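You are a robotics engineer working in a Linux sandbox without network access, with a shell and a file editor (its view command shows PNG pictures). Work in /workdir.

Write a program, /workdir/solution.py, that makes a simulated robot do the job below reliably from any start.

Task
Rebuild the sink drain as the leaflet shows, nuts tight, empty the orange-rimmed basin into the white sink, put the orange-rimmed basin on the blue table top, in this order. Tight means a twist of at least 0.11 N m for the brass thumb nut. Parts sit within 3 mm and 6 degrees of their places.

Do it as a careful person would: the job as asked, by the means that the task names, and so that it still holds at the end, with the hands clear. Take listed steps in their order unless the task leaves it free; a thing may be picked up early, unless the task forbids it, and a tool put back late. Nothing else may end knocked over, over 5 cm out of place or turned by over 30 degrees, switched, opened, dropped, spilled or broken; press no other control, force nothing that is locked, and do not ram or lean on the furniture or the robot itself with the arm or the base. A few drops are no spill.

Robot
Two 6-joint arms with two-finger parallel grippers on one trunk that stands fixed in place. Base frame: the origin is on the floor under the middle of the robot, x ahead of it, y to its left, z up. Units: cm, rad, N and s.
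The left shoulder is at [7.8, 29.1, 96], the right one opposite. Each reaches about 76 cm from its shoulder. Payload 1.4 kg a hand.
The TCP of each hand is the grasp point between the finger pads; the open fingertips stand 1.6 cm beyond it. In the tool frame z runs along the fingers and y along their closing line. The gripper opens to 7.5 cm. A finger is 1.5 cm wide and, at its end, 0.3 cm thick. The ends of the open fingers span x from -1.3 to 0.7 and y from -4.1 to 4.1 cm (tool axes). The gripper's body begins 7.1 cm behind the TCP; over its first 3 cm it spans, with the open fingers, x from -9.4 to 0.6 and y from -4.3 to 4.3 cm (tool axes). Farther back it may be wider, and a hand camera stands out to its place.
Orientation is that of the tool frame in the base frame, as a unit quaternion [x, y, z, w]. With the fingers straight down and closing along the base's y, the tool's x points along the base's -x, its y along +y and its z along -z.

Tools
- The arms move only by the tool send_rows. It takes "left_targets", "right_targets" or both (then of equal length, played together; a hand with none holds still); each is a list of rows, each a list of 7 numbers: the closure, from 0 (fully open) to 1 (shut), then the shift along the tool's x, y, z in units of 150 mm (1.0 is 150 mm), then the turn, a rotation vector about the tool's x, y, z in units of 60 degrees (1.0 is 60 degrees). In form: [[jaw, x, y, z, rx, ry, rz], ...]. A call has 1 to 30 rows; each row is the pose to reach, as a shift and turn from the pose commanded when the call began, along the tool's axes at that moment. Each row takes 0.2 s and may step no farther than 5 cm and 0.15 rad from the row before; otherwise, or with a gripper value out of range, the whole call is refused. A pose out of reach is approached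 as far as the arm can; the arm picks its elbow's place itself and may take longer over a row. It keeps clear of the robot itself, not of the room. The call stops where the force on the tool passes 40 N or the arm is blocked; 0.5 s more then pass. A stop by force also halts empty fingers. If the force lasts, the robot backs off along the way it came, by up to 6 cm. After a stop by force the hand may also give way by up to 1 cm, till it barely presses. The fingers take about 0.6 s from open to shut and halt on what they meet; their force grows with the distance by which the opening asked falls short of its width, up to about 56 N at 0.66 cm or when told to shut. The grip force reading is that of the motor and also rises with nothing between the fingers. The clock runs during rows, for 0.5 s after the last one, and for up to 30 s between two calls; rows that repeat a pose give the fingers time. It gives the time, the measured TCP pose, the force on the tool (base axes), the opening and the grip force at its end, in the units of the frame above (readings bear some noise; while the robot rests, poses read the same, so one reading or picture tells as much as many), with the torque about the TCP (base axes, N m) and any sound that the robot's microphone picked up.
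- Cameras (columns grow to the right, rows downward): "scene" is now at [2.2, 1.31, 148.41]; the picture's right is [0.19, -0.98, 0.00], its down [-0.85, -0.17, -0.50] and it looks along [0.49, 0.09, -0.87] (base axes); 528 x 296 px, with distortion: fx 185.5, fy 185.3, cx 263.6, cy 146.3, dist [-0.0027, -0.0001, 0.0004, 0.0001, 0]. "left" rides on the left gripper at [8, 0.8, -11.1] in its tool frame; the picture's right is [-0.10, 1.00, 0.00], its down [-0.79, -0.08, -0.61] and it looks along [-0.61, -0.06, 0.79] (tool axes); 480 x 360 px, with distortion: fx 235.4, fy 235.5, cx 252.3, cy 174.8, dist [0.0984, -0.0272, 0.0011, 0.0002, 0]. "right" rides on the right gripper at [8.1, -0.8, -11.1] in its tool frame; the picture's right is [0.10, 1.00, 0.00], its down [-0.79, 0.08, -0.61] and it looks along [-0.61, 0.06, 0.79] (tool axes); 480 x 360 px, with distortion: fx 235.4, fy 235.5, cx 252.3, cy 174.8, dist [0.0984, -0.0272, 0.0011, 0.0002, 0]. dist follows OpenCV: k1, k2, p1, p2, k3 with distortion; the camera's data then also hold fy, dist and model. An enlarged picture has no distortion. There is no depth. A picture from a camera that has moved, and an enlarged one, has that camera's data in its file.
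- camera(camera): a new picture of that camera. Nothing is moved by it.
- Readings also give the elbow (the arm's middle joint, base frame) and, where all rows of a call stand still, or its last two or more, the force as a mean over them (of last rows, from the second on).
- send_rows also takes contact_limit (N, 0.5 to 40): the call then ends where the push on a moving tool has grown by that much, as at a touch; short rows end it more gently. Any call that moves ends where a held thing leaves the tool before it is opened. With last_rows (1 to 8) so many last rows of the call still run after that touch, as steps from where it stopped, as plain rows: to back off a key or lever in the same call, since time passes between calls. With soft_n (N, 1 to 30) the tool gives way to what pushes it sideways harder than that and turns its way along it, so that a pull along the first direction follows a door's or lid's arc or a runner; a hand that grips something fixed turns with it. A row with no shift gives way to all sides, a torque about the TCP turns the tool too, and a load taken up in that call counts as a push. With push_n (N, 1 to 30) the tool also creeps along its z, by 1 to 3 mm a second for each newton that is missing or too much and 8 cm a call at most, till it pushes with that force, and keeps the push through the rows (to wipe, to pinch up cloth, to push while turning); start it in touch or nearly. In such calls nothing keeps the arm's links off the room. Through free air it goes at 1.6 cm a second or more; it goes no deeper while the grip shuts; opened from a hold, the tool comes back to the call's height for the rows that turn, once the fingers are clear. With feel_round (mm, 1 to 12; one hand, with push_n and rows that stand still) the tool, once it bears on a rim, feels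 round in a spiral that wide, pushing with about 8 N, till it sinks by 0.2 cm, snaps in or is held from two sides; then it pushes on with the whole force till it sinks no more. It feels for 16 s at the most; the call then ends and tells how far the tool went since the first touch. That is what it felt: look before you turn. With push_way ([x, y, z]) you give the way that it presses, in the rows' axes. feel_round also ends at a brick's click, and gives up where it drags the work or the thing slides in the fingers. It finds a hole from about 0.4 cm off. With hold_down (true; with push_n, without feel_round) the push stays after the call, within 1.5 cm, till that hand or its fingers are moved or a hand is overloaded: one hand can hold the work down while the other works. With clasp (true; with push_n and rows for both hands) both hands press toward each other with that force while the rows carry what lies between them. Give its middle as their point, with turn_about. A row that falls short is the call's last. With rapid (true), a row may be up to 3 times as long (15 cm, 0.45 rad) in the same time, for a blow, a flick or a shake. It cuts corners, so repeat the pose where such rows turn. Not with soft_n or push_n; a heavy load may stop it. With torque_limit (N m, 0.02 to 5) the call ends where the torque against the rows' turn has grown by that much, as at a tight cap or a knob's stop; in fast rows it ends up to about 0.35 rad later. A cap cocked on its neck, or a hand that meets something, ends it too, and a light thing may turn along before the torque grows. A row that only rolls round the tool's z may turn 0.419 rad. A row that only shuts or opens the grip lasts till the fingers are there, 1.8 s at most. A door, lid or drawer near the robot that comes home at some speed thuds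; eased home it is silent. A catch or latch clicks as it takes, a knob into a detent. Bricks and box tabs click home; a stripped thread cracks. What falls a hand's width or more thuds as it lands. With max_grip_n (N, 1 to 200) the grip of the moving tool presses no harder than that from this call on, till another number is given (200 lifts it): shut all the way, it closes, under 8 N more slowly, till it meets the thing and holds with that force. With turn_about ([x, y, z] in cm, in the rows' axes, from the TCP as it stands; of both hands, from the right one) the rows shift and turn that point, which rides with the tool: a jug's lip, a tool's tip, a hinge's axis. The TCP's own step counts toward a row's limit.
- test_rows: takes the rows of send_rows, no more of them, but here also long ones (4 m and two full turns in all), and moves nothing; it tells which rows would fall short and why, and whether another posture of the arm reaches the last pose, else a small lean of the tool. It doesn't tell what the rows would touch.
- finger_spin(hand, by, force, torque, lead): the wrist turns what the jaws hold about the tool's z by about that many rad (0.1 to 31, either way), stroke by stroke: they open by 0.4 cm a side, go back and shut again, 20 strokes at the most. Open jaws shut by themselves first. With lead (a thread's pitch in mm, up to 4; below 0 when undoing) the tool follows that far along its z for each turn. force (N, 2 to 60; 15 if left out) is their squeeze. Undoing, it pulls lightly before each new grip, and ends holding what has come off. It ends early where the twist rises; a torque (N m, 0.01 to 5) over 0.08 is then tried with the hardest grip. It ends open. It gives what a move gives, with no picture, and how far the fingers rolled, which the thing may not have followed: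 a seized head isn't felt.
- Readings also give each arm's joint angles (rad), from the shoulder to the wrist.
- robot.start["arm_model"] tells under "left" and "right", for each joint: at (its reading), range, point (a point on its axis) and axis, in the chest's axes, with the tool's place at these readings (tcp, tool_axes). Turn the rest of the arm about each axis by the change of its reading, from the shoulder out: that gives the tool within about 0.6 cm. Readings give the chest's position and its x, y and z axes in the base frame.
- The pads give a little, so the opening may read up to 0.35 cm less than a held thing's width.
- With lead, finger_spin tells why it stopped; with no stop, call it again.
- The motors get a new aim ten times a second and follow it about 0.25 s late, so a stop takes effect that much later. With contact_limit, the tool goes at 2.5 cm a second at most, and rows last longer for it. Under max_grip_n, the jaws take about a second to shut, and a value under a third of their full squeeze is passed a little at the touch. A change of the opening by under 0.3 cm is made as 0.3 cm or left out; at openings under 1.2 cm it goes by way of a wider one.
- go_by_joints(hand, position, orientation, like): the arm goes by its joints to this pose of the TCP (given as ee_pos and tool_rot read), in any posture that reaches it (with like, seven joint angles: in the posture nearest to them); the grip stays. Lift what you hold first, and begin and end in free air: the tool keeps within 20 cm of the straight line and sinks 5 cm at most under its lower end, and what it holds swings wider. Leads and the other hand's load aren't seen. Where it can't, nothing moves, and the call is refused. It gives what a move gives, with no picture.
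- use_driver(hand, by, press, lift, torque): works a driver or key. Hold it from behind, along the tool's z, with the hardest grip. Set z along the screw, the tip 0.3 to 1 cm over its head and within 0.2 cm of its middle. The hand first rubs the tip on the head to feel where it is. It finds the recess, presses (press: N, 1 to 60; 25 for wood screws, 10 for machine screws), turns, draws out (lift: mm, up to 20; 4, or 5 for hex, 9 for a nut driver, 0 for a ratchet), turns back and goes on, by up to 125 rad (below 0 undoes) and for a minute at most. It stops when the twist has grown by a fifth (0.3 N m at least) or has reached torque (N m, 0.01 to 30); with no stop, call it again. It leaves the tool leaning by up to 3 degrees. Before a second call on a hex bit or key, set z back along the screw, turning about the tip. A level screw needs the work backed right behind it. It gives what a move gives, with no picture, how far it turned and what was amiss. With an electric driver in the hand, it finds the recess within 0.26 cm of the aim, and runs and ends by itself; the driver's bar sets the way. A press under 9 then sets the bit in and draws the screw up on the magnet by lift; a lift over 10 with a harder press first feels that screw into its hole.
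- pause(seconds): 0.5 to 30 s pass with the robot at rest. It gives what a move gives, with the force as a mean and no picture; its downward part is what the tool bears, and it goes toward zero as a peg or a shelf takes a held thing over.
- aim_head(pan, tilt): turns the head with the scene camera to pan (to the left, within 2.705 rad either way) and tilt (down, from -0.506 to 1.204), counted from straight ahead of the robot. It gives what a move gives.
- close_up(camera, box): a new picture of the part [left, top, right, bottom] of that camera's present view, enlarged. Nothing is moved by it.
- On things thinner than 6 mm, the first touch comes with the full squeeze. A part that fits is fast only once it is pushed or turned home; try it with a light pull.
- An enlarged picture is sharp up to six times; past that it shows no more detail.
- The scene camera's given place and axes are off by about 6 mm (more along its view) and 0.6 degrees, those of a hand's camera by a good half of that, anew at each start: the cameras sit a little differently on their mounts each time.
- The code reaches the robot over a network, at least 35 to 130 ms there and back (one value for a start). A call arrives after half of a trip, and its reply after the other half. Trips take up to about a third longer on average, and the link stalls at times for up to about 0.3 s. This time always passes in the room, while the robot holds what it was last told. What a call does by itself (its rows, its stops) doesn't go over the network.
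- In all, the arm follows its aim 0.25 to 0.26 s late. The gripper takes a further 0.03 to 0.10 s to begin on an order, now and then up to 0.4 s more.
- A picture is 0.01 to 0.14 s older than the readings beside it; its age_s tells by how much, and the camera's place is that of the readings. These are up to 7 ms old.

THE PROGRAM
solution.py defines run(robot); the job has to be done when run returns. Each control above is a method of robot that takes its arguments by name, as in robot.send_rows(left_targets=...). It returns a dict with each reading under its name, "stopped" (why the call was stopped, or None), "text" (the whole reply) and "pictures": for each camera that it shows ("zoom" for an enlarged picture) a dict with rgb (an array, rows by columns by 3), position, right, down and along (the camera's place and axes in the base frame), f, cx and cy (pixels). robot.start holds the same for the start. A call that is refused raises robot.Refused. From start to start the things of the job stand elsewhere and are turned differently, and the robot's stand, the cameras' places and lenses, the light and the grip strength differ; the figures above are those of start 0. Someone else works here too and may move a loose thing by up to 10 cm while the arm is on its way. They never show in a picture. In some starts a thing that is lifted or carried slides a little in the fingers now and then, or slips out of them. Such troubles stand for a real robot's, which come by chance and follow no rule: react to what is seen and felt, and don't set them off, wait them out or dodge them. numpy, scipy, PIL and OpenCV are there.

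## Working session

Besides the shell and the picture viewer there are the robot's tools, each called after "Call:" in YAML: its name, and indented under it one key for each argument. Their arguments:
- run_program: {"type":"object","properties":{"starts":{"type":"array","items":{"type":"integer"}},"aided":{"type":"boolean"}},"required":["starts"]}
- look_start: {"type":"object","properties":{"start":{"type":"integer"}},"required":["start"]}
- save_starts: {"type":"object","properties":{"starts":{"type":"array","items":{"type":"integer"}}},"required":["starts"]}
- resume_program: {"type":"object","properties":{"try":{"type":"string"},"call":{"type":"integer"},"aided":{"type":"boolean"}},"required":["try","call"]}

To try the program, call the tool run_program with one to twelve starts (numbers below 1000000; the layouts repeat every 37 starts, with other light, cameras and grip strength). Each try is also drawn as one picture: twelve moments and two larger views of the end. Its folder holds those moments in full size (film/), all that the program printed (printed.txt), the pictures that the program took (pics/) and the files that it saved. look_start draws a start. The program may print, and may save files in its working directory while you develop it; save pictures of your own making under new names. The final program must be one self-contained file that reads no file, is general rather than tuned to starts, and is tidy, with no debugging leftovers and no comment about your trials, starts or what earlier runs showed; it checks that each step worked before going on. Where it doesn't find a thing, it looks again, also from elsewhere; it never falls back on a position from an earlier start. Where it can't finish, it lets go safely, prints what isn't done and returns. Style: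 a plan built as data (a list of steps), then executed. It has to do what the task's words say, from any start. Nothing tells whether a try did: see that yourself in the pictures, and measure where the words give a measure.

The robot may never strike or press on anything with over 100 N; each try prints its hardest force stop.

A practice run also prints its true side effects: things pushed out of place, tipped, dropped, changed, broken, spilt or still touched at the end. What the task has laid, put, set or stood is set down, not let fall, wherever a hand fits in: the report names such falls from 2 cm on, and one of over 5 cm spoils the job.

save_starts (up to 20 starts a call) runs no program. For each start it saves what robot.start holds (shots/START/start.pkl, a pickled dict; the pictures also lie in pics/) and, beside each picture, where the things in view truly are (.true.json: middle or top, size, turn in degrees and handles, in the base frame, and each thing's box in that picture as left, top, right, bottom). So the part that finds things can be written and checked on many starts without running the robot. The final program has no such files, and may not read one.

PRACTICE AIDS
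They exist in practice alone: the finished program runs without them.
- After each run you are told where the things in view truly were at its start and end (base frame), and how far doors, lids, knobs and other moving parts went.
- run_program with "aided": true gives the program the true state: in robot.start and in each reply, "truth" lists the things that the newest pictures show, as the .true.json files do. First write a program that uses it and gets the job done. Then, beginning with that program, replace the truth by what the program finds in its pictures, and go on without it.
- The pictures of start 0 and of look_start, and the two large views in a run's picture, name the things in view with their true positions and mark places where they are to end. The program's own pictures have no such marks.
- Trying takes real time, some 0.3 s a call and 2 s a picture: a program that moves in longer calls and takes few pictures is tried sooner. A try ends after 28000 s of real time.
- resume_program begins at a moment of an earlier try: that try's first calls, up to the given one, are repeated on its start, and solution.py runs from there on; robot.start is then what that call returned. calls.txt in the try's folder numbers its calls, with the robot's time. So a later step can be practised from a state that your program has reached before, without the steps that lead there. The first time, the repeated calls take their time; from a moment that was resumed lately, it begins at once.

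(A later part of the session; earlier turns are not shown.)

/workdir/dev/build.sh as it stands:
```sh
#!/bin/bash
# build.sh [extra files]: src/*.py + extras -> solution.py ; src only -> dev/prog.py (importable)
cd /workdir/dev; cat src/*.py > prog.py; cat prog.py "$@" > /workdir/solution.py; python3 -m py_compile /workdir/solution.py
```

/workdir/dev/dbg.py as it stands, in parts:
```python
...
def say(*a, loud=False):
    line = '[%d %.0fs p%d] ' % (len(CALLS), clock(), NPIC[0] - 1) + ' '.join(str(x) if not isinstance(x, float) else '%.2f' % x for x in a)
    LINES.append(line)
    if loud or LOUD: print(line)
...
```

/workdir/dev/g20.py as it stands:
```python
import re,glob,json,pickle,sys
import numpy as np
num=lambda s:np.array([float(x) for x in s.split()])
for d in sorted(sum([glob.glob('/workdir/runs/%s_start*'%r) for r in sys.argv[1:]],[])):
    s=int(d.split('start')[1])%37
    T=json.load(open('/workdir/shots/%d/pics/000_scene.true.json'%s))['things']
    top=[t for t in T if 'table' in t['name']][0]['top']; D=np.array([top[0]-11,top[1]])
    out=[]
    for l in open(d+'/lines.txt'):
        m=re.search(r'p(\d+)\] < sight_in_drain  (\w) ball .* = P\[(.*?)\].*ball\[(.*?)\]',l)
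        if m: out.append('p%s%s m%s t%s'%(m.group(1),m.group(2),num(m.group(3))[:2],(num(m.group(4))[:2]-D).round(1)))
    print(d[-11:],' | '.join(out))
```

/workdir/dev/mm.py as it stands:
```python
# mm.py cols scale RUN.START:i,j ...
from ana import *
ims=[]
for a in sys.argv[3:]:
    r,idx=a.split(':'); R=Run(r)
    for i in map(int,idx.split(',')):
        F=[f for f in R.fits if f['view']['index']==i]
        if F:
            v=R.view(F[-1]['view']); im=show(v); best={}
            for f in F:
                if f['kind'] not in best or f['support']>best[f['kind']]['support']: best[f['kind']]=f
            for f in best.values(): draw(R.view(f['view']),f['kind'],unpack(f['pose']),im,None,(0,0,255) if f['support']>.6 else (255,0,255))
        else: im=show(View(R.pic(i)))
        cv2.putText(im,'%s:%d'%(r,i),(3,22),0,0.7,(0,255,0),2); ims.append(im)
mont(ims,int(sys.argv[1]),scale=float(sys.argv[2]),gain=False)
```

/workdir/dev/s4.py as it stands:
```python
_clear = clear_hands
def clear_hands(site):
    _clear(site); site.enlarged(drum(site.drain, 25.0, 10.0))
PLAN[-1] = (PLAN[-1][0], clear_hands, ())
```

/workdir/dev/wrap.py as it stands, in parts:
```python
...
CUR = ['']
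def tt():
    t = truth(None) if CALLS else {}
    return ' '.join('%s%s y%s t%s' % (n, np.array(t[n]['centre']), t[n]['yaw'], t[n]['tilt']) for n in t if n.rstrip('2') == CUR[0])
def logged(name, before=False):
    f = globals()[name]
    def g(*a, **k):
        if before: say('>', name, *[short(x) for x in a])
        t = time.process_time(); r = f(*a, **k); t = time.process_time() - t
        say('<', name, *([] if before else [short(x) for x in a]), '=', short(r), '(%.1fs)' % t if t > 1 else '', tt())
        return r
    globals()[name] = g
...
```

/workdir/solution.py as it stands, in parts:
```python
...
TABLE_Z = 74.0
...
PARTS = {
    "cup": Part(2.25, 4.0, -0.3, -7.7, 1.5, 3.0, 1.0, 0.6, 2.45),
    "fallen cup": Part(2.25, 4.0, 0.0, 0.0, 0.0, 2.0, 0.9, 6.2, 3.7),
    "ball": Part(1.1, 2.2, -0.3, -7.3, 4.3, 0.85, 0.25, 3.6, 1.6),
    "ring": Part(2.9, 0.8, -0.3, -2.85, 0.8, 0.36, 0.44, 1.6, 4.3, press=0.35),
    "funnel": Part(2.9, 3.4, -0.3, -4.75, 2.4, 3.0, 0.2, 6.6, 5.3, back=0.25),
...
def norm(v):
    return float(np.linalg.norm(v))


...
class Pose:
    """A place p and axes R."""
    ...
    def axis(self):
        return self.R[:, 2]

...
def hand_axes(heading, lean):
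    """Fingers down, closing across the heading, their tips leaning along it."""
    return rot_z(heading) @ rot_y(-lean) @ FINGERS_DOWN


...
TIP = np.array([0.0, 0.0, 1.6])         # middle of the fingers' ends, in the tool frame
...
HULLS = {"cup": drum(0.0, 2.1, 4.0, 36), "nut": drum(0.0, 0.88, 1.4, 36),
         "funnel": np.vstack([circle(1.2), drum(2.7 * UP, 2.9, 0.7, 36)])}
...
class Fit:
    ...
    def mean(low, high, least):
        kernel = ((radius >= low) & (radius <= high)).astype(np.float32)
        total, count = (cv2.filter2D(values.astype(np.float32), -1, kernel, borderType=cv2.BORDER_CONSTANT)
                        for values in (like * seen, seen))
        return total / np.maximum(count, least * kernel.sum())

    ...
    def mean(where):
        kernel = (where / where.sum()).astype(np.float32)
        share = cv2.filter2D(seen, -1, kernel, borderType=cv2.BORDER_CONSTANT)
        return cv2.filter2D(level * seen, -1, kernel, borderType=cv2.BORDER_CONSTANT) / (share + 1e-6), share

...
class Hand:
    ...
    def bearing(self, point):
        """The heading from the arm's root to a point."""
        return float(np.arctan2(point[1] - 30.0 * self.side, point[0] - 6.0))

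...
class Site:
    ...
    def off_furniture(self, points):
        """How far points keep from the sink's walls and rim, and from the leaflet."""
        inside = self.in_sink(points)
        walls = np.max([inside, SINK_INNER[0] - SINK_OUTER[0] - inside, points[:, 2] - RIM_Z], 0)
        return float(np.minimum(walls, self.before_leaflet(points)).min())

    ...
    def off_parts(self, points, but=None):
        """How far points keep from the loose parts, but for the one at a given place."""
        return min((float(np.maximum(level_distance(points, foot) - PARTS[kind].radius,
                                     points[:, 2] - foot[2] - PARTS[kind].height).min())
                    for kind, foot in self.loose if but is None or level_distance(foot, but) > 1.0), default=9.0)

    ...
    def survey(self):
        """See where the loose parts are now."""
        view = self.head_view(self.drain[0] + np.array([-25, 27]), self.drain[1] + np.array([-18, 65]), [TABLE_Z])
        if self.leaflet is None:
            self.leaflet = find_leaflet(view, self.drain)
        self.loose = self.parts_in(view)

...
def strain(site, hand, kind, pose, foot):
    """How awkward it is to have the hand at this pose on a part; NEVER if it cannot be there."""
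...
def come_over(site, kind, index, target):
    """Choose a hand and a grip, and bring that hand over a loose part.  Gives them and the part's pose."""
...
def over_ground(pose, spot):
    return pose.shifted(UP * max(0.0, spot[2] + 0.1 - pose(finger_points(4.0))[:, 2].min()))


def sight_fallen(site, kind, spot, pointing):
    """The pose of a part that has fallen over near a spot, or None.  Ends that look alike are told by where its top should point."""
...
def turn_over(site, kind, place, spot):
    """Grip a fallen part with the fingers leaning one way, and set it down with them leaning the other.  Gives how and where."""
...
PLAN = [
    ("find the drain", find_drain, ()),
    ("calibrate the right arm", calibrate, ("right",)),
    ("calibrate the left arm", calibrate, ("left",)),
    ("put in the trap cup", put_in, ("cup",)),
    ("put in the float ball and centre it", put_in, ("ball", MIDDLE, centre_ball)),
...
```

```bash
cd /workdir/dev; cat > t_tip2.py <<'EOF'
for _n in 'turn_over'.split(): logged(_n, True)
for _n in 'sight_fallen turning_place true_tilt'.split(): logged(_n)
class Fool(Pose):
    tilt = np.pi
TIPS = []
def tip(site, kind, twice):
    global turning_place
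    CUR[0] = kind; rng = np.random.default_rng(int(site.drain[0] * 1000))
    site.survey(); left = site.hands['left']
    index = min((norm(f - [40, 35, 74]), k) for k, (o, f) in enumerate(site.loose) if o == kind)[1]
    right = site.hands.pop('right'); site.other = lambda h: right
    try: hand, heading, lean, place = come_over(site, kind, index, None)
    finally: site.hands['right'] = right; del site.other
    real = turning_place
    def random_place(site, hand, name, lean):
        for _ in range(400):
            spot = np.array([rng.uniform(max(26, site.drain[0] - 13), 56), site.drain[1] + rng.uniform(23, 50), TABLE_Z]); heading = hand.bearing(spot) + rng.uniform(-1.5, 1.5)
            if min(site.off_parts(spot[None]), site.off_furniture(spot[None])) > PARTS[name].radius + 3.0 and strain(site, hand, name, over_ground(Pose(spot, hand_axes(heading, lean)) @ Pose(-TIP), spot), spot) < 3: return 0, heading, spot
        return real(site, hand, name, lean)
    turning_place = random_place
    try:
        del site.loose[index]
        turned, spot = turn_over(site, kind, Fool(place.p), np.r_[place.p[:2], TABLE_Z])
        if twice:
            place = sight_fallen(site, kind, spot, np.arctan2(-turned.axis[1], -turned.axis[0]))
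            if place is not None: turn_over(site, kind, place, np.r_[place(HULLS[kind].mean(0))[:2], TABLE_Z])
    finally: turning_place = real
    say('TIPPED', tt(), loud=True)
def tips(site):
    for a in TIPS:
        try: tip(site, *a)
        except Trouble as t: say('TIP FAILED', t, loud=True)
PLAN.insert(3, ('tip', tips, ()))
BY_START = {4: (None, dict(TIPS=[('cup', True)])), 5: (None, dict(TIPS=[('nut', False)])), 6: (None, dict(TIPS=[('funnel', False)])), 7: (None, dict(TIPS=[('cup', False)])), 8: (None, dict(TIPS=[('nut', True)]))}
EOF
./build.sh dbg.py wrap.py s4.py t_tip2.py; python3 -c "import ast;ast.parse(open('/workdir/solution.py').read())"
```

```text
(no output)
```

Call:
run_program:
  starts: [115,116,117,118,119,120,121,122]
  aided: true

```text
start 115: the program ran to its end; ended at 1592 s after 851 calls; force stops 0; side effects: none; picture: runs/055_start115/film.png
truly, at the start (base frame, cm): teal trap cup middle [56.4, 34.2, 76.0], turned 26.0 degrees; orange float ball middle [45.9, 13.2, 75.1], turned -75.0 degrees; black seal ring middle [46.3, 44.1, 74.4], turned -17.0 degrees; blue dip funnel middle [44.8, 26.6, 75.7], turned -74.0 degrees; yellow hair sieve middle [32.5, 15.2, 74.7], turned 176.0 degrees; cream drain grate middle [60.1, 22.5, 75.1], turned -142.0 degrees; brass thumb nut middle [47.2, 35.8, 74.7], turned -164.0 degrees; brass thumb nut middle [39.4, 17.9, 74.7], turned -144.0 degrees; orange-rimmed basin middle [55.3, -51.2, 79.8], turned 28.0 degrees; blue table top top [62.9, -10.0, 74.0], turned -90.0 degrees; grey ball rest middle [35.9, 23.0, 74.2], turned -90.0 degrees
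truly, at the end (base frame, cm): teal trap cup middle [51.9, -10.0, 61.3], turned -175.0 degrees; orange float ball middle [51.8, -10.2, 60.8], turned -70.0 degrees; black seal ring middle [51.9, -10.2, 64.5], turned -32.0 degrees; blue dip funnel middle [51.9, -10.1, 64.0], turned -113.0 degrees; yellow hair sieve middle [51.9, -10.0, 65.5], turned 164.0 degrees; cream drain grate middle [52.0, -10.0, 67.5], turned -91.0 degrees; brass thumb nut middle [51.9, -13.9, 67.5], turned 120.0 degrees; brass thumb nut middle [51.9, -6.1, 67.5], turned -177.0 degrees; orange-rimmed basin middle [55.2, -51.8, 79.8], turned 26.0 degrees; blue table top top [62.9, -10.0, 74.0], turned -90.0 degrees; grey ball rest middle [35.9, 23.0, 74.2], turned -90.0 degrees
truly, parts that move: long wall tap lever turns from 0 (shut) to 80 (open) degrees: 0 at the start, 0 to 0 on the way, 0 at the end
[89 157s p22] TIPPED cup[53.8 39.1 76. ] y96.0 t180
[851 1591s p128] DONE

start 116: the program ran to its end; ended at 1321 s after 696 calls; force stops 0; side effects: none; picture: runs/055_start116/film.png
truly, at the start (base frame, cm): teal trap cup middle [34.7, 16.7, 76.0], turned -156.0 degrees; orange float ball middle [27.0, 5.7, 75.5], turned 153.0 degrees; black seal ring middle [31.8, 34.3, 74.4], turned -16.0 degrees; blue dip funnel middle [60.0, 8.3, 75.7], turned 28.0 degrees; yellow hair sieve middle [43.3, 15.4, 74.7], turned 40.0 degrees; cream drain grate middle [53.9, 32.7, 75.1], turned 134.0 degrees; brass thumb nut middle [62.5, 19.3, 74.7], turned 69.0 degrees; brass thumb nut middle [44.9, 44.2, 74.7], turned -47.0 degrees; orange-rimmed basin middle [45.0, -53.5, 79.8], turned -60.0 degrees; blue table top top [57.9, -10.0, 74.0], turned -90.0 degrees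; grey ball rest middle [30.9, 23.0, 74.2], turned -90.0 degrees
truly, at the end (base frame, cm): teal trap cup middle [47.0, -10.0, 61.3], turned 146.0 degrees; black seal ring middle [46.7, -10.0, 64.5], turned -125.0 degrees; blue dip funnel middle [46.8, -10.1, 64.0], turned 5.0 degrees; yellow hair sieve middle [46.8, -10.1, 65.5], turned 17.0 degrees; cream drain grate middle [46.8, -10.0, 67.5], turned 90.0 degrees; brass thumb nut middle [46.9, -6.1, 67.5], turned -3.0 degrees; brass thumb nut middle [46.9, -13.9, 67.5], turned -71.0 degrees; orange-rimmed basin middle [44.8, -53.8, 79.8], turned -61.0 degrees; blue table top top [57.9, -10.0, 74.0], turned -90.0 degrees; grey ball rest middle [30.9, 23.0, 74.2], turned -90.0 degrees
truly, parts that move: long wall tap lever turns from 0 (shut) to 80 (open) degrees: 0 at the start, 0 to 0 on the way, 0 at the end
[63 115s p20] TIPPED nut[62.5 19.3 74.7] y69.0 t0 nut2[43.2 37.9 74.8] y-12.0 t90
[696 1321s p115] DONE

start 117: the program ran to its end; ended at 1164 s after 629 calls; force stops 0; side effects: none; picture: runs/055_start117/film.png
truly, at the start (base frame, cm): teal trap cup middle [31.9, 49.8, 76.0], turned -86.0 degrees; orange float ball middle [23.9, 38.1, 75.1], turned -13.0 degrees; black seal ring middle [48.7, 24.8, 74.4], turned -86.0 degrees; blue dip funnel middle [40.1, 26.7, 75.7], turned -85.0 degrees; yellow hair sieve middle [35.2, 36.7, 74.7], turned 63.0 degrees; cream drain grate middle [48.1, 38.2, 75.1], turned -27.0 degrees; brass thumb nut middle [25.5, 25.2, 74.7], turned 169.0 degrees; brass thumb nut middle [28.4, 42.3, 74.7], turned 1.0 degrees; orange-rimmed basin middle [46.9, -40.9, 79.8], turned 22.0 degrees; blue table top top [52.9, 0.0, 74.0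], turned -90.0 degrees; grey ball rest middle [25.9, 33.0, 74.2], turned -90.0 degrees
truly, at the end (base frame, cm): teal trap cup middle [41.9, 0.1, 61.3], turned -149.0 degrees; black seal ring middle [41.8, -0.1, 64.5], turned -165.0 degrees; blue dip funnel middle [41.8, -0.1, 64.0], turned -131.0 degrees; yellow hair sieve middle [41.9, -0.2, 65.5], turned 11.0 degrees; cream drain grate middle [41.9, 0.1, 67.5], turned -91.0 degrees; brass thumb nut middle [41.9, 3.9, 67.5], turned -162.0 degrees; brass thumb nut middle [41.9, -3.9, 67.5], turned -110.0 degrees; orange-rimmed basin middle [47.0, -41.4, 79.8], turned 20.0 degrees; blue table top top [52.9, 0.0, 74.0], turned -90.0 degrees; grey ball rest middle [25.9, 33.0, 74.2], turned -90.0 degrees
[629 1163s p105] DONE

start 118: the program ran to its end; ended at 1135 s after 564 calls; force stops 0; side effects: none; picture: runs/055_start118/film.png
truly, at the start (base frame, cm): teal trap cup middle [32.1, 36.3, 76.0], turned 59.0 degrees; orange float ball middle [26.1, 39.7, 75.1], turned -110.0 degrees; black seal ring middle [36.4, 44.6, 74.4], turned -80.0 degrees; blue dip funnel middle [48.6, 17.5, 75.7], turned 158.0 degrees; yellow hair sieve middle [40.2, 27.4, 74.7], turned 62.0 degrees; cream drain grate middle [56.2, 33.0, 75.1], turned 176.0 degrees; brass thumb nut middle [26.3, 27.8, 74.7], turned 163.0 degrees; brass thumb nut middle [34.4, 20.4, 74.7], turned -154.0 degrees; orange-rimmed basin middle [47.1, -46.1, 79.8], turned -157.0 degrees; blue table top top [57.9, -5.0, 74.0], turned -90.0 degrees; grey ball rest middle [30.9, 28.0, 74.2], turned -90.0 degrees
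truly, at the end (base frame, cm): teal trap cup middle [46.9, -5.1, 61.3], turned 31.0 degrees; orange float ball middle [46.8, -5.2, 60.8], turned 173.0 degrees; black seal ring middle [47.0, -5.1, 64.5], turned -148.0 degrees; blue dip funnel middle [47.0, -4.9, 64.0], turned 130.0 degrees; yellow hair sieve middle [47.0, -5.1, 65.5], turned 25.0 degrees; cream drain grate middle [46.9, -4.9, 67.5], turned 88.0 degrees; brass thumb nut middle [46.9, -8.9, 67.5], turned 164.0 degrees; brass thumb nut middle [46.9, -1.1, 67.5], turned 171.0 degrees; orange-rimmed basin middle [46.9, -46.6, 79.8], turned -159.0 degrees; blue table top top [57.9, -5.0, 74.0], turned -90.0 degrees; grey ball rest middle [30.9, 28.0, 74.2], turned -90.0 degrees
truly, parts that move: long wall tap lever turns from 0 (shut) to 80 (open) degrees: 0 at the start, 0 to 0 on the way, 0 at the end
[564 1134s p102] DONE

start 119: the program ran to its end; ended at 1119 s after 563 calls; force stops 0; side effects: none; picture: runs/055_start119/film.png
truly, at the start (base frame, cm): teal trap cup middle [39.6, 29.0, 76.0], turned -125.0 degrees; orange float ball middle [35.4, 18.0, 75.1], turned 4.0 degrees; black seal ring middle [26.7, 24.0, 74.4], turned 95.0 degrees; blue dip funnel middle [53.6, 18.7, 75.7], turned -1.0 degrees; yellow hair sieve middle [24.1, 42.1, 74.7], turned 6.0 degrees; cream drain grate middle [40.0, 43.8, 75.1], turned -134.0 degrees; brass thumb nut middle [47.2, 21.2, 74.7], turned 28.0 degrees; brass thumb nut middle [40.2, 23.4, 74.7], turned -88.0 degrees; orange-rimmed basin middle [41.0, -43.5, 79.8], turned -162.0 degrees; blue table top top [52.9, 0.0, 74.0], turned -90.0 degrees; grey ball rest middle [25.9, 33.0, 74.2], turned -90.0 degrees
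truly, at the end (base frame, cm): teal trap cup middle [41.8, 0.0, 61.3], turned -148.0 degrees; orange float ball middle [41.9, 0.1, 60.8], turned 101.0 degrees; black seal ring middle [42.1, -0.1, 64.5], turned 84.0 degrees; blue dip funnel middle [41.9, -0.1, 64.0], turned -50.0 degrees; yellow hair sieve middle [42.0, 0.0, 65.5], turned -10.0 degrees; cream drain grate middle [41.9, -0.1, 67.5], turned 91.0 degrees; brass thumb nut middle [41.9, 3.9, 67.5], turned -22.0 degrees; brass thumb nut middle [41.9, -3.9, 67.5], turned 157.0 degrees; orange-rimmed basin middle [40.5, -43.9, 79.8], turned -165.0 degrees; blue table top top [52.9, 0.0, 74.0], turned -90.0 degrees; grey ball rest middle [25.9, 33.0, 74.2], turned -90.0 degrees
truly, parts that move: long wall tap lever turns from 0 (shut) to 80 (open) degrees: 0 at the start, 0 to 0 on the way, 0 at the end
[84 150s p22] TIPPED nut[47.2 21.2 74.7] y28.0 t0 nut2[32.4 49.3 74.7] y33.0 t180
[563 1119s p103] DONE

start 120: the program ran to its end; ended at 1079 s after 516 calls; force stops 0; side effects: none; picture: runs/055_start120/film.png
truly, at the start (base frame, cm): teal trap cup middle [20.7, 32.9, 76.0], turned -152.0 degrees; orange float ball middle [20.3, 12.1, 75.1], turned 147.0 degrees; black seal ring middle [27.4, 11.5, 74.4], turned -89.0 degrees; blue dip funnel middle [45.1, 24.1, 75.7], turned 81.0 degrees; yellow hair sieve middle [40.5, 10.3, 74.7], turned 49.0 degrees; cream drain grate middle [36.8, 36.1, 75.1], turned -108.0 degrees; brass thumb nut middle [25.2, 19.5, 74.7], turned 179.0 degrees; brass thumb nut middle [27.7, 27.3, 74.7], turned 4.0 degrees; orange-rimmed basin middle [43.7, -50.5, 79.8], turned 29.0 degrees; blue table top top [47.9, -10.0, 74.0], turned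 -90.0 degrees; grey ball rest middle [20.9, 23.0, 74.2], turned -90.0 degrees
truly, at the end (base frame, cm): teal trap cup middle [36.9, -10.1, 61.3], turned 159.0 degrees; orange float ball middle [36.9, -10.0, 60.8], turned -135.0 degrees; black seal ring middle [36.7, -9.9, 64.5], turned -120.0 degrees; blue dip funnel middle [36.8, -10.0, 64.0], turned 35.0 degrees; yellow hair sieve middle [36.9, -10.0, 65.5], turned 11.0 degrees; cream drain grate middle [36.9, -10.1, 67.5], turned -88.0 degrees; brass thumb nut middle [36.9, -6.1, 67.5], turned -152.0 degrees; brass thumb nut middle [36.9, -13.9, 67.5], turned -27.0 degrees; orange-rimmed basin middle [43.3, -51.2, 79.8], turned 25.0 degrees; blue table top top [47.9, -10.0, 74.0], turned -90.0 degrees; grey ball rest middle [20.9, 23.0, 74.2], turned -90.0 degrees
[516 1079s p96] DONE

start 121: the program ran to its end; ended at 1128 s after 561 calls; force stops 0; side effects: none; picture: runs/055_start121/film.png
truly, at the start (base frame, cm): teal trap cup middle [28.1, 44.1, 76.0], turned 100.0 degrees; orange float ball middle [35.1, 42.8, 75.1], turned 32.0 degrees; black seal ring middle [35.8, 29.5, 74.4], turned 67.0 degrees; blue dip funnel middle [52.5, 29.6, 75.7], turned 30.0 degrees; yellow hair sieve middle [36.3, 53.8, 74.7], turned -77.0 degrees; cream drain grate middle [53.5, 40.1, 75.1], turned 84.0 degrees; brass thumb nut middle [26.6, 55.2, 74.7], turned 45.0 degrees; brass thumb nut middle [50.3, 49.0, 74.7], turned -25.0 degrees; orange-rimmed basin middle [46.2, -35.4, 79.8], turned -70.0 degrees; blue table top top [52.9, 5.0, 74.0], turned -90.0 degrees; grey ball rest middle [25.9, 38.0, 74.2], turned -90.0 degrees
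truly, at the end (base frame, cm): teal trap cup middle [41.9, 5.0, 61.3], turned 35.0 degrees; orange float ball middle [41.8, 5.1, 60.8], turned -10.0 degrees; black seal ring middle [42.0, 5.0, 64.5], turned 7.0 degrees; blue dip funnel middle [41.8, 4.9, 64.0], turned -50.0 degrees; yellow hair sieve middle [41.9, 5.0, 65.5], turned -126.0 degrees; cream drain grate middle [41.9, 5.1, 67.5], turned 89.0 degrees; brass thumb nut middle [41.9, 1.1, 67.5], turned -58.0 degrees; brass thumb nut middle [41.9, 8.9, 67.5], turned -101.0 degrees; orange-rimmed basin middle [46.4, -36.4, 79.8], turned -74.0 degrees; blue table top top [52.9, 5.0, 74.0], turned -90.0 degrees; grey ball rest middle [25.9, 38.0, 74.2], turned -90.0 degrees
[561 1128s p103] DONE

start 122: the program ran to its end; ended at 1139 s after 541 calls; force stops 0; side effects: none; picture: runs/055_start122/film.png
truly, at the start (base frame, cm): teal trap cup middle [32.4, 35.2, 76.0], turned -114.0 degrees; orange float ball middle [21.4, 16.0, 75.1], turned 162.0 degrees; black seal ring middle [50.1, 42.0, 74.4], turned -57.0 degrees; blue dip funnel middle [27.3, 15.7, 75.7], turned 178.0 degrees; yellow hair sieve middle [43.0, 12.0, 74.7], turned 175.0 degrees; cream drain grate middle [49.3, 21.6, 75.1], turned -87.0 degrees; brass thumb nut middle [23.1, 32.2, 74.7], turned 64.0 degrees; brass thumb nut middle [33.9, 19.5, 74.7], turned -109.0 degrees; orange-rimmed basin middle [52.9, -44.6, 79.8], turned 176.0 degrees; blue table top top [52.9, -10.0, 74.0], turned -90.0 degrees; grey ball rest middle [25.9, 23.0, 74.2], turned -90.0 degrees
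truly, at the end (base frame, cm): teal trap cup middle [41.9, -10.0, 61.3], turned -146.0 degrees; orange float ball middle [41.9, -10.0, 60.8], turned -180.0 degrees; black seal ring middle [42.0, -10.0, 64.5], turned -128.0 degrees; blue dip funnel middle [41.9, -10.0, 64.0], turned 145.0 degrees; yellow hair sieve middle [42.0, -10.1, 65.5], turned -174.0 degrees; cream drain grate middle [41.9, -9.9, 67.5], turned -91.0 degrees; brass thumb nut middle [41.9, -13.9, 67.5], turned -149.0 degrees; brass thumb nut middle [41.9, -6.1, 67.5], turned -143.0 degrees; orange-rimmed basin middle [52.7, -44.8, 79.8], turned 175.0 degrees; blue table top top [52.9, -10.0, 74.0], turned -90.0 degrees; grey ball rest middle [25.9, 23.0, 74.2], turned -90.0 degrees
truly, parts that move: long wall tap lever turns from 0 (shut) to 80 (open) degrees: 0 at the start, 0 to 0 on the way, 0 at the end
[541 1138s p103] DONE
```

```bash
cd /workdir/runs; for s in 115 116 117 118 119 120 121 122; do echo "== $s"; grep -E "TROUBLE|>>|roll_ball|turn_over|nudge" 055_start$s/lines.txt | grep -v "< roll\|torque\|heard: click" | cut -c1-170 | head -30; done; cd ../dev; python3 g20.py 55.115 55.116 55.117 55.118 55.119 55.120 55.121 55.122
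```

```text
== 115
[46 98s p19] > turn_over  cup P[54.92 34.53 74.06] t3.14 [54.92 34.53 74.  ]
[66 124s p20] < turn_over = (P[38.26 36.76 76.02] t1.30 [39.28 35.13 74.  ])  cup[41.7 33.7 76.3] y32.0 t90
[69 129s p21] > turn_over  cup P[41.19 32.3  76.57] t1.60 [40.16 34.02 74.  ]
[89 157s p22] < turn_over = (P[52.32 39.03 74.67] t0.33 [52.14 39.64 74.  ])  cup[53.8 39.1 76. ] y96.0 t180
[97 178s p25] > turn_over  cup P[52.12 39.56 77.66] t3.14 [52.12 39.56 74.  ]
[117 206s p26] < turn_over = (P[36.8  43.15 77.19] t1.87 [36.76 41.24 74.  ])  cup[38.  41.9 76.3] y179.0 t90
[120 211s p27] > turn_over  cup P[38.11 42.16 76.43] t1.57 [36.11 42.2  74.  ]
[140 239s p28] < turn_over = (P[36.78 41.84 74.63] t0.31 [36.76 41.24 74.  ])  cup[38.4 39.4 76.3] y-91.0 t90
[143 243s p29] > turn_over  cup P[38.65 39.68 76.69] t1.59 [36.65 39.71 74.  ]
[163 271s p30] < turn_over = (P[36.78 41.87 74.66] t0.32 [36.76 41.24 74.  ])  cup[38.8 41.2 76. ] y11.0 t180
[166 276s p31] > turn_over  cup P[37.08 41.4  77.75] t3.14 [37.08 41.4  74.  ]
[186 305s p32] < turn_over = (P[36.81 43.14 77.2 ] t1.88 [36.76 41.24 74.  ]) (1.3s) cup[38.2 42.  76.3] y-2.0 t90
[189 309s p33] > turn_over  cup P[38.49 42.28 75.39] t1.58 [36.49 42.34 74.  ]
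[209 337s p34] < turn_over = (P[36.78 41.84 74.64] t0.31 [36.76 41.24 74.  ])  cup[38.7 45.2 76.3] y-92.0 t90
[212 342s p35] > turn_over  cup P[39.1  45.45 75.87] t1.54 [37.1 45.5 74. ]
[232 369s p36] < turn_over = (P[36.77 41.77 74.56] t0.27 [36.76 41.24 74.  ])  cup[38.5 41.8 76. ] y42.0 t180
[232 369s p36] TROUBLE the cup does not stand where it was seen cup[38.5 41.8 76. ] y42.0 t180
[240 385s p39] > turn_over  cup P[36.72 42.04 77.7 ] t3.14 [36.72 42.04 74.  ]
[260 415s p40] < turn_over = (P[37.33 34.06 77.19] t1.87 [36.76 32.24 74.  ]) (1.3s) cup[38.5 33.2 76.3] y161.0 t90
[263 420s p41] > turn_over  cup P[37.46 35.38 75.69] t1.56 [36.8  33.49 74.  ]
[283 447s p42] < turn_over = (P[36.95 32.77 74.59] t0.29 [36.76 32.24 74.  ])  cup[38.8 34.4 76. ] y-111.0 t0
[286 452s p43] TROUBLE the cup does not stand where it was seen cup[38.8 34.4 76. ] y-111.0 t0
[365 572s p57] > roll_ball  [ 0.32 -0.18 -0.  ]
[388 600s p59] > roll_ball  [-0.08  0.2   0.  ]
[410 628s p61] > roll_ball  [-0.07 -0.24  0.  ]
[432 656s p63] > roll_ball  [-0.3  0.   0. ]
[455 685s p65] > roll_ball  [-0.17 -0.28  0.  ]
[478 714s p67] > roll_ball  [-0.29 -0.03  0.  ]
== 116
[46 91s p19] > turn_over  nut P[44.93 44.48 74.07] t3.14 [44.93 44.48 74.  ]
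[63 115s p20] < turn_over = (P[42.56 36.96 74.84] t1.27 [42.7  37.62 74.  ])  nut[62.5 19.3 74.7] y69.0 t0 nut2[43.2 37.9 74.8] y-12.0 t90
[141 228s p34] > roll_ball  [ 0.02 -0.22  0.  ]
[163 255s p36] > roll_ball  [-0.27  0.04 -0.  ]
[186 283s p38] > roll_ball  [-0.15 -0.16  0.  ]
[208 310s p40] > roll_ball  [-0.15  0.01  0.  ]
[230 337s p42] > roll_ball  [-0.08 -0.19 -0.  ]
[252 364s p44] > roll_ball  [-0.27 -0.14  0.  ]
[494 875s p86] > turn_over  nut P[43.27 38.83 74.73] t1.60 [43.12 38.14 74.  ]
[511 899s p87] < turn_over = (P[33.28 32.27 74.29] t0.33 [33.1  32.13 74.  ])  nut[46.9 -6.1 67.5] y-3.0 t0 nut2[33.3 32.  74.7] y-93.0 t180
[514 902s p88] > turn_over  nut P[33.25 32.23 75.48] t3.14 [33.25 32.23 74.  ]
[531 926s p89] < turn_over = (P[32.57 31.71 75.25] t1.86 [33.1  32.13 74.  ]) (1.6s) nut[46.9 -6.1 67.5] y-3.0 t0 nut2[33.  31.7 74.8] y-49.0 t90
[534 932s p90] > turn_over  nut P[32.45 31.5  74.77] t1.56 [32.98 31.96 74.  ]
[551 956s p91] < turn_over = (P[32.93 32.   74.27] t0.31 [33.1  32.13 74.  ])  nut[46.9 -6.1 67.5] y-3.0 t0 nut2[33.  31.9 74.7] y-51.0 t0
[554 962s p92] TROUBLE the nut does not stand where it was seen nut[46.9 -6.1 67.5] y-3.0 t0 nut2[33.  31.9 74.7] y-51.0 t0
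== 117
[124 194s p31] > roll_ball  [ 0.24 -0.46 -0.  ]
[149 225s p33] > roll_ball  [ 0.02 -0.19  0.  ]
[171 251s p35] > roll_ball  [-0.15  0.2   0.  ]
[193 278s p37] > roll_ball  [-0.2  0.1  0. ]
[215 305s p39] > roll_ball  [-0.19  0.17  0.  ]
[238 332s p41] > roll_ball  [-0.21  0.18  0.  ]
[261 360s p43] > roll_ball  [-0.23  0.17  0.  ]
== 118
[131 215s p35] > roll_ball  [-0.05  0.72  0.  ]
[156 246s p37] > roll_ball  [-0.28  0.61 -0.  ]
[237 364s p51] TROUBLE the funnel needs another grip funnel[37.1 -4.8 68.5] y126.0 t0
== 119
[46 93s p19] > turn_over  nut P[40.14 23.95 73.98] t3.14 [40.14 23.95 74.  ]
[64 122s p20] < turn_over = (P[42.33 36.01 74.84] t1.26 [42.77 35.51 74.  ])  nut[47.2 21.2 74.7] y28.0 t0 nut2[43.6 34.5 74.8] y-135.0 t90
[67 126s p21] > turn_over  nut P[43.77 34.91 74.96] t1.58 [43.3  35.43 74.  ]
[84 150s p22] < turn_over = (P[32.1  50.29 74.26] t0.29 [31.93 50.18 74.  ])  nut[47.2 21.2 74.7] y28.0 t0 nut2[32.4 49.3 74.7] y33.0 t180
[384 711s p76] > turn_over  nut P[31.87 50.09 75.48] t3.14 [31.87 50.09 74.  ]
[401 738s p77] < turn_over = (P[36.66 36.54 75.23] t1.85 [36.   36.42 74.  ]) (1.8s) nut[41.9  3.9 67.5] y-22.0 t0 nut2[37.1 35.7 74.8] y105.0 t90
[404 741s p78] > turn_over  nut P[37.42 36.56 75.08] t1.57 [36.73 36.44 74.  ]
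[421 767s p79] < turn_over = (P[36.18 36.46 74.24] t0.27 [36.   36.42 74.  ]) (1.3s) nut[41.9  3.9 67.5] y-22.0 t0 nut2[36.7 35.9 74.7] y-164.0 t0
[424 770s p80] TROUBLE the nut does not stand where it was seen nut[41.9  3.9 67.5] y-22.0 t0 nut2[36.7 35.9 74.7] y-164.0 t0
== 120
[63 127s p21] TROUBLE the cup needs another grip cup[32.5 -1.7 68.8] y-169.0 t0
[142 240s p35] > roll_ball  [ 0.39  0.3  -0.  ]
== 121
[121 195s p33] > roll_ball  [-0.49 -0.04  0.  ]
[145 225s p35] > roll_ball  [0.02 0.26 0.  ]
[168 254s p37] > roll_ball  [-0.21  0.08  0.  ]
[190 282s p39] > roll_ball  [-0.38  0.25 -0.  ]
[253 372s p51] TROUBLE the funnel is not where it was seen funnel[52.5 29.6 75.7] y30.0 t0
== 122
[87 160s p27] TROUBLE the ball is not where it was seen ball[21.4 16.  75.1] y162.0 t0
[98 191s p30] TROUBLE the ball is not where it was seen ball[21.4 16.  75.1] y162.0 t0
[140 258s p36] > roll_ball  [-0.53 -0.09  0.  ]
[400 782s p81] TROUBLE the nut needs another grip nut[38.1 -3.  67.5] y-114.0 t0 nut2[41.9 -6.1 67.5] y-143.0 t0
```

```bash
cd /workdir/dev; cat g20.py; grep -E "sight_in_drain  . ball" ../runs/055_start11[567]/lines.txt | cut -c1-200;  python3 mm.py 4 0.7 55.122:26,27,29,30 55.121:50,51 55.117:39,41
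```

```text
import re,glob,json,pickle,sys
import numpy as np
num=lambda s:np.array([float(x) for x in s.split()])
for d in sorted(sum([glob.glob('/workdir/runs/%s_start*'%r) for r in sys.argv[1:]],[])):
    s=int(d.split('start')[1])%37
    T=json.load(open('/workdir/shots/%d/pics/000_scene.true.json'%s))['things']
    top=[t for t in T if 'table' in t['name']][0]['top']; D=np.array([top[0]-11,top[1]])
    out=[]
    for l in open(d+'/lines.txt'):
        m=re.search(r'p(\d+)\] < sight_in_drain  (\w) ball .* = P\[(.*?)\].*ball\[(.*?)\]',l)
        if m: out.append('p%s%s m%s t%s'%(m.group(1),m.group(2),num(m.group(3))[:2],(num(m.group(4))[:2]-D).round(1)))
    print(d[-11:],' | '.join(out))
../runs/055_start115/lines.txt:[365 572s p57] < sight_in_drain  R ball [0. 0. 0.] = P[ 0.32 -0.18 -0.  ] t0.00  ball[ 52.1 -10.2  60.8] y-71.0 t13
../runs/055_start115/lines.txt:[388 600s p59] < sight_in_drain  R ball [0. 0. 0.] = P[-0.08  0.2   0.  ] t0.00  ball[ 51.8 -10.   60.8] y-81.0 t32
../runs/055_start115/lines.txt:[410 628s p61] < sight_in_drain  R ball [0. 0. 0.] = P[-0.07 -0.24  0.  ] t0.00  ball[ 51.8 -10.3  60.8] y-74.0 t32
../runs/055_start115/lines.txt:[432 656s p63] < sight_in_drain  R ball [0. 0. 0.] = P[-0.3  0.   0. ] t0.00  ball[ 51.6 -10.1  60.8] y-79.0 t43
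../runs/055_start115/lines.txt:[455 685s p65] < sight_in_drain  R ball [0. 0. 0.] = P[-0.17 -0.28  0.  ] t0.00  ball[ 51.7 -10.3  60.8] y-74.0 t39
../runs/055_start115/lines.txt:[478 714s p67] < sight_in_drain  R ball [0. 0. 0.] = P[-0.29 -0.03  0.  ] t0.00  ball[ 51.6 -10.1  60.8] y-76.0 t46
../runs/055_start115/lines.txt:[501 743s p69] < sight_in_drain  R ball [0. 0. 0.] = P[-0.01 -0.15 -0.  ] t0.00  ball[ 51.8 -10.2  60.8] y-70.0 t35
../runs/055_start116/lines.txt:[141 228s p34] < sight_in_drain  R ball [0. 0. 0.] = P[ 0.02 -0.22  0.  ] t0.00  ball[ 46.9 -10.2  60.8] y82.0 t22
../runs/055_start116/lines.txt:[163 255s p36] < sight_in_drain  R ball [0. 0. 0.] = P[-0.27  0.04 -0.  ] t0.00  ball[ 46.6 -10.   60.8] y72.0 t10
../runs/055_start116/lines.txt:[186 283s p38] < sight_in_drain  R ball [0. 0. 0.] = P[-0.15 -0.16  0.  ] t0.00  ball[ 46.7 -10.2  60.8] y78.0 t10
../runs/055_start116/lines.txt:[208 310s p40] < sight_in_drain  R ball [0. 0. 0.] = P[-0.15  0.01  0.  ] t0.00  ball[ 46.8 -10.1  60.8] y75.0 t10
../runs/055_start116/lines.txt:[230 337s p42] < sight_in_drain  R ball [0. 0. 0.] = P[-0.08 -0.19 -0.  ] t0.00  ball[ 46.8 -10.2  60.8] y81.0 t10
../runs/055_start116/lines.txt:[252 364s p44] < sight_in_drain  R ball [0. 0. 0.] = P[-0.27 -0.14  0.  ] t0.00  ball[ 46.6 -10.2  60.8] y78.0 t3
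../runs/055_start116/lines.txt:[275 392s p46] < sight_in_drain  R ball [0. 0. 0.] = P[-0.1  -0.11  0.  ] t0.00  ball[ 46.8 -10.1  60.8] y79.0 t5
../runs/055_start117/lines.txt:[124 194s p31] < sight_in_drain  L ball [0. 0. 0.] = P[ 0.24 -0.46 -0.  ] t0.00  ball[42.2 -0.3 60.8] y-129.0 t69
../runs/055_start117/lines.txt:[149 225s p33] < sight_in_drain  L ball [0. 0. 0.] = P[ 0.02 -0.19  0.  ] t0.00  ball[42.  -0.1 60.8] y-130.0 t53
../runs/055_start117/lines.txt:[171 251s p35] < sight_in_drain  L ball [0. 0. 0.] = P[-0.15  0.2   0.  ] t0.00  ball[41.8  0.3 60.8] y-139.0 t33
../runs/055_start117/lines.txt:[193 278s p37] < sight_in_drain  L ball [0. 0. 0.] = P[-0.2  0.1  0. ] t0.00  ball[41.7  0.2 60.8] y-137.0 t30
../runs/055_start117/lines.txt:[215 305s p39] < sight_in_drain  L ball [0. 0. 0.] = P[-0.19  0.17  0.  ] t0.00  ball[41.8  0.3 60.8] y-137.0 t28
../runs/055_start117/lines.txt:[238 332s p41] < sight_in_drain  L ball [0. 0. 0.] = P[-0.21  0.18  0.  ] t0.00  ball[41.7  0.3 60.8] y-137.0 t25
../runs/055_start117/lines.txt:[261 360s p43] < sight_in_drain  L ball [0. 0. 0.] = P[-0.23  0.17  0.  ] t0.00  ball[41.7  0.3 60.8] y-136.0 t25
../runs/055_start117/lines.txt:[284 388s p45] < sight_in_drain  L ball [0. 0. 0.] = P[-0.11  0.1   0.  ] t0.00  ball[41.9  0.2 60.8] y-135.0 t31
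```

View /workdir/m.png

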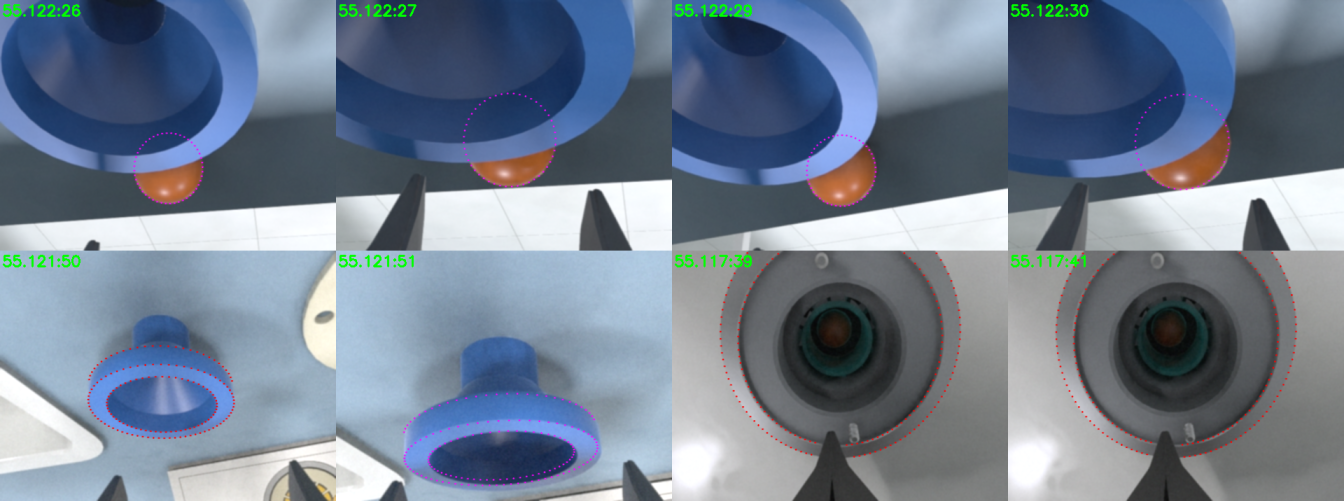

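```bash
cd /workdir/dev; python3 g20.py 052 053 055 | sed 's/ t\[[^]]*\]//g; s/p[0-9]*\([LR]\) m/\1/g'; grep "p51 funnel" ../runs/055_start121/lines.txt; grep -n "def hidden_by" -A16 src/a_base.py; grep -n "def drum_solid" -A8 src/a_base.py; grep -A24 "305s p39\] > roll_ball" ../runs/055_start117/lines.txt | grep -v fit# | cut -c1-170
```

```text
052_start74 R[-0.01 -0.13]
052_start75 R[-0.47  0.4 ] | R[-0.23 -0.25] | R[-0.12 -0.05]
052_start76 R[0.49 0.  ] | R[-0.38 -0.04] | R[-0.13 -0.07]
052_start77 L[-0.78 -0.05] | L[-0.33  0.15] | L[-0.15  0.14] | L[-0.16  0.03]
052_start78 R[0.43 0.19] | R[-0.2  -0.14] | R[-0.16 -0.03]
052_start79 R[-0.25 -0.03] | R[-0.13 -0.11]
052_start80 L[0.37 0.12] | L[-0.1  -0.01]
052_start81 R[-0.54 -0.12] | R[-0.29 -0.2 ] | R[-0.16 -0.11]
053_start82 L[ 0.06 -0.41] | L[0.09 0.03]
053_start83 L[-0.18  0.22] | L[-0.1   0.17]
053_start84 L[0.68 0.11] | L[ 0.14 -0.08]
053_start85 R[-0.77 -0.23] | R[-0.41 -0.21] | R[0.13 0.02]
053_start86 L[-0.64  0.18] | L[-0.14  0.02]
053_start87 L[-0.39  0.7 ] | L[-0.22  0.12] | L[-0.14  0.12]
053_start88 L[-0.36  0.17] | L[-0.1   0.07]
053_start89 R[-0.49 -0.37] | R[-0.03 -0.07]
55_start115 R[ 0.32 -0.18] | R[-0.08  0.2 ] | R[-0.07 -0.24] | R[-0.3  0. ] | R[-0.17 -0.28] | R[-0.29 -0.03] | R[-0.01 -0.15]
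55_start116 R[ 0.02 -0.22] | R[-0.27  0.04] | R[-0.15 -0.16] | R[-0.15  0.01] | R[-0.08 -0.19] | R[-0.27 -0.14] | R[-0.1  -0.11]
55_start117 L[ 0.24 -0.46] | L[ 0.02 -0.19] | L[-0.15  0.2 ] | L[-0.2  0.1] | L[-0.19  0.17] | L[-0.21  0.18] | L[-0.23  0.17] | L[-0.11  0.1 ]
55_start118 R[-0.05  0.72] | R[-0.28  0.61] | R[-0.04 -0.08]
55_start119 L[0.01 0.  ]
55_start120 R[0.39 0.3 ] | R[0.04 0.03]
55_start121 L[-0.49 -0.04] | L[0.02 0.26] | L[-0.21  0.08] | L[-0.38  0.25] | L[-0.02  0.13]
55_start122 R[-0.53 -0.09] | R[0.02 0.06]
      fit#61 p51 funnel at [53.28 29.96 74.01] d [ 0.04 -0.15 -0.14] tilt [2.2 0.1] sup 0.54 seen 1.00 err 0.42
      fit#62 p51 funnel at [53.28 29.96 74.01] d [ 0.04 -0.15 -0.14] tilt [2.2 0.1] sup 0.54 seen 1.00 err 0.42
      fit#63 p51 funnel at [53.28 29.96 74.01] d [ 0.04 -0.15 -0.14] tilt [2.2 0.1] sup 0.54 seen 1.00 err 0.41
294:def hidden_by(solids, eye, points):
295-    """Which points are hidden from the eye by one of the convex solids."""
296-    hidden = np.zeros(len(points), bool)
297-    for planes in solids:
298-        start = planes[:, :3] @ eye + planes[:, 3] - 0.04
299-        slope = (points - eye) @ planes[:, :3].T
300-        reach = -start / np.where(np.abs(slope) < 1e-9, 1e-9, slope)
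301-        enter = np.where(slope < 0, reach, -np.inf).max(1)
302-        leave = np.where(slope >= 0, reach, np.inf).min(1)
303-        hidden |= (enter < leave) & (enter < 1) & (leave > 0)
304-    return hidden
305-
306-
307-def drum_solid(pose, radius, height):
308-    return ConvexHull(pose(drum(0.0, radius, height))).equations
309-
310-
307:def drum_solid(pose, radius, height):
308-    return ConvexHull(pose(drum(0.0, radius, height))).equations
309-
310-
311-@lru_cache(None)
312-def finger_points(gap):
313-    """Points along the fingers' edges, in the tool frame."""
314-    points = []
315-    for which in (-1, 1):
[215 305s p39] > roll_ball  [-0.19  0.17  0.  ]
[217 310s p39] creep l tip [42.85  0.74 69.2 ] miss [-0.14 -0.03 -0.24] F [0. 0. 0.] gap 0.00  ball[41.8  0.3 60.8] y-137.0 t28
[218 311s p39] creep l tip [42.77  0.56 68.36] miss [-0.19  0.   -0.2 ] F [ 2. -1. -0.] gap 0.00  ball[41.8  0.3 60.8] y-137.0 t28
[219 311s p40] < sight_drain  L p40 [42.47  0.19 67.  ] = [42.42  0.14 67.  ]  ball[41.8  0.3 60.8] y-137.0 t28
[220 312s p40] creep l tip [42.37  0.26 67.27] miss [ 0.04  0.09 -0.1 ] F [0. 0. 2.] gap 0.00  ball[41.8  0.3 60.8] y-137.0 t28
[221 313s p40] creep l tip [42.23  0.23 66.15] miss [0.08 0.01 0.01] F [-1.  1.  0.] gap 0.00  ball[41.8  0.3 60.8] y-137.0 t28
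[222 315s p40] creep l tip [42.23  0.24 65.12] miss [0.08 0.   0.04] F [-1.  0.  1.] gap 0.00  ball[41.8  0.3 60.8] y-137.0 t28
[223 316s p40] creep l tip [42.24  0.26 64.09] miss [ 0.07 -0.02  0.08] F [-1.  1.  1.] gap 0.00  ball[41.8  0.3 60.8] y-137.0 t28
[224 317s p40] creep l tip [42.29  0.29 63.32] miss [ 0.02 -0.04  0.04] F [0. 0. 0.] gap 0.00  ball[41.8  0.3 60.8] y-137.0 t28
[225 318s p40] creep l tip [42.28  0.24 62.69] miss [0.03 0.01 0.02] F [-0.  1.  1.] gap 0.00  ball[41.8  0.3 60.8] y-137.0 t28
[226 318s p40] creep l tip [42.31  0.25 62.45] miss [ 0.   -0.01  0.02] F [-0.  0. -0.] gap 0.00  ball[41.8  0.3 60.8] y-137.0 t28
[227 319s p40] creep l tip [42.32  0.19 62.32] miss [-0.01  0.06 -0.09] F [-1.  0.  0.] gap 0.00  ball[41.8  0.3 60.8] y-137.0 t29
[228 320s p40] creep l tip [42.53  0.2  62.36] miss [-0.23  0.05 -0.25] F [-2.  2.  2.] gap 0.00  ball[41.9  0.2 60.8] y-136.0 t34
[229 321s p40] creep l tip [42.77 -0.18 62.44] miss [-0.33  0.31 -0.31] F [ 0. -0.  2.] gap 0.00  ball[42.   0.1 60.8] y-135.0 t44
[230 322s p40] creep l tip [42.89 -0.36 62.53] miss [-0.33  0.38 -0.31] F [ 1. -2. -1.] gap 0.00  ball[42.1  0.  60.8] y-134.0 t50
[231 322s p40] creep l tip [43.02 -0.24 62.52] miss [-0.33  0.15 -0.2 ] F [ 1. -2.  1.] gap 0.00  ball[42.1  0.  60.8] y-133.0 t51
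[232 323s p40] creep l tip [42.95 -0.32 62.5 ] miss [-0.26  0.23 -0.2 ] F [ 1. -0.  2.] gap 0.00  ball[42.1  0.  60.8] y-133.0 t52
[233 324s p40] creep l tip [42.24  0.31 62.45] miss [ 0.45 -0.4   0.37] F [ 1. -1. -1.] gap 0.00  ball[41.7  0.3 60.8] y-137.0 t25
[234 325s p40] creep l tip [42.11  0.24 62.82] miss [ 0.58 -0.32  0.6 ] F [-2.  2.  1.] gap 0.00  ball[41.7  0.3 60.8] y-137.0 t25
[235 327s p40] < roll_ball = None  ball[41.7  0.3 60.8] y-137.0 t25
[238 332s p41] < sight_drain  L p41 [42.47  0.19 67.  ] = [42.41  0.05 67.07]  ball[41.7  0.3 60.8] y-137.0 t25
[238 332s p41] < sight_in_drain  L ball [0. 0. 0.] = P[-0.21  0.18  0.  ] t0.00  ball[41.7  0.3 60.8] y-137.0 t25
[238 332s p41] > roll_ball  [-0.21  0.18  0.  ]
```

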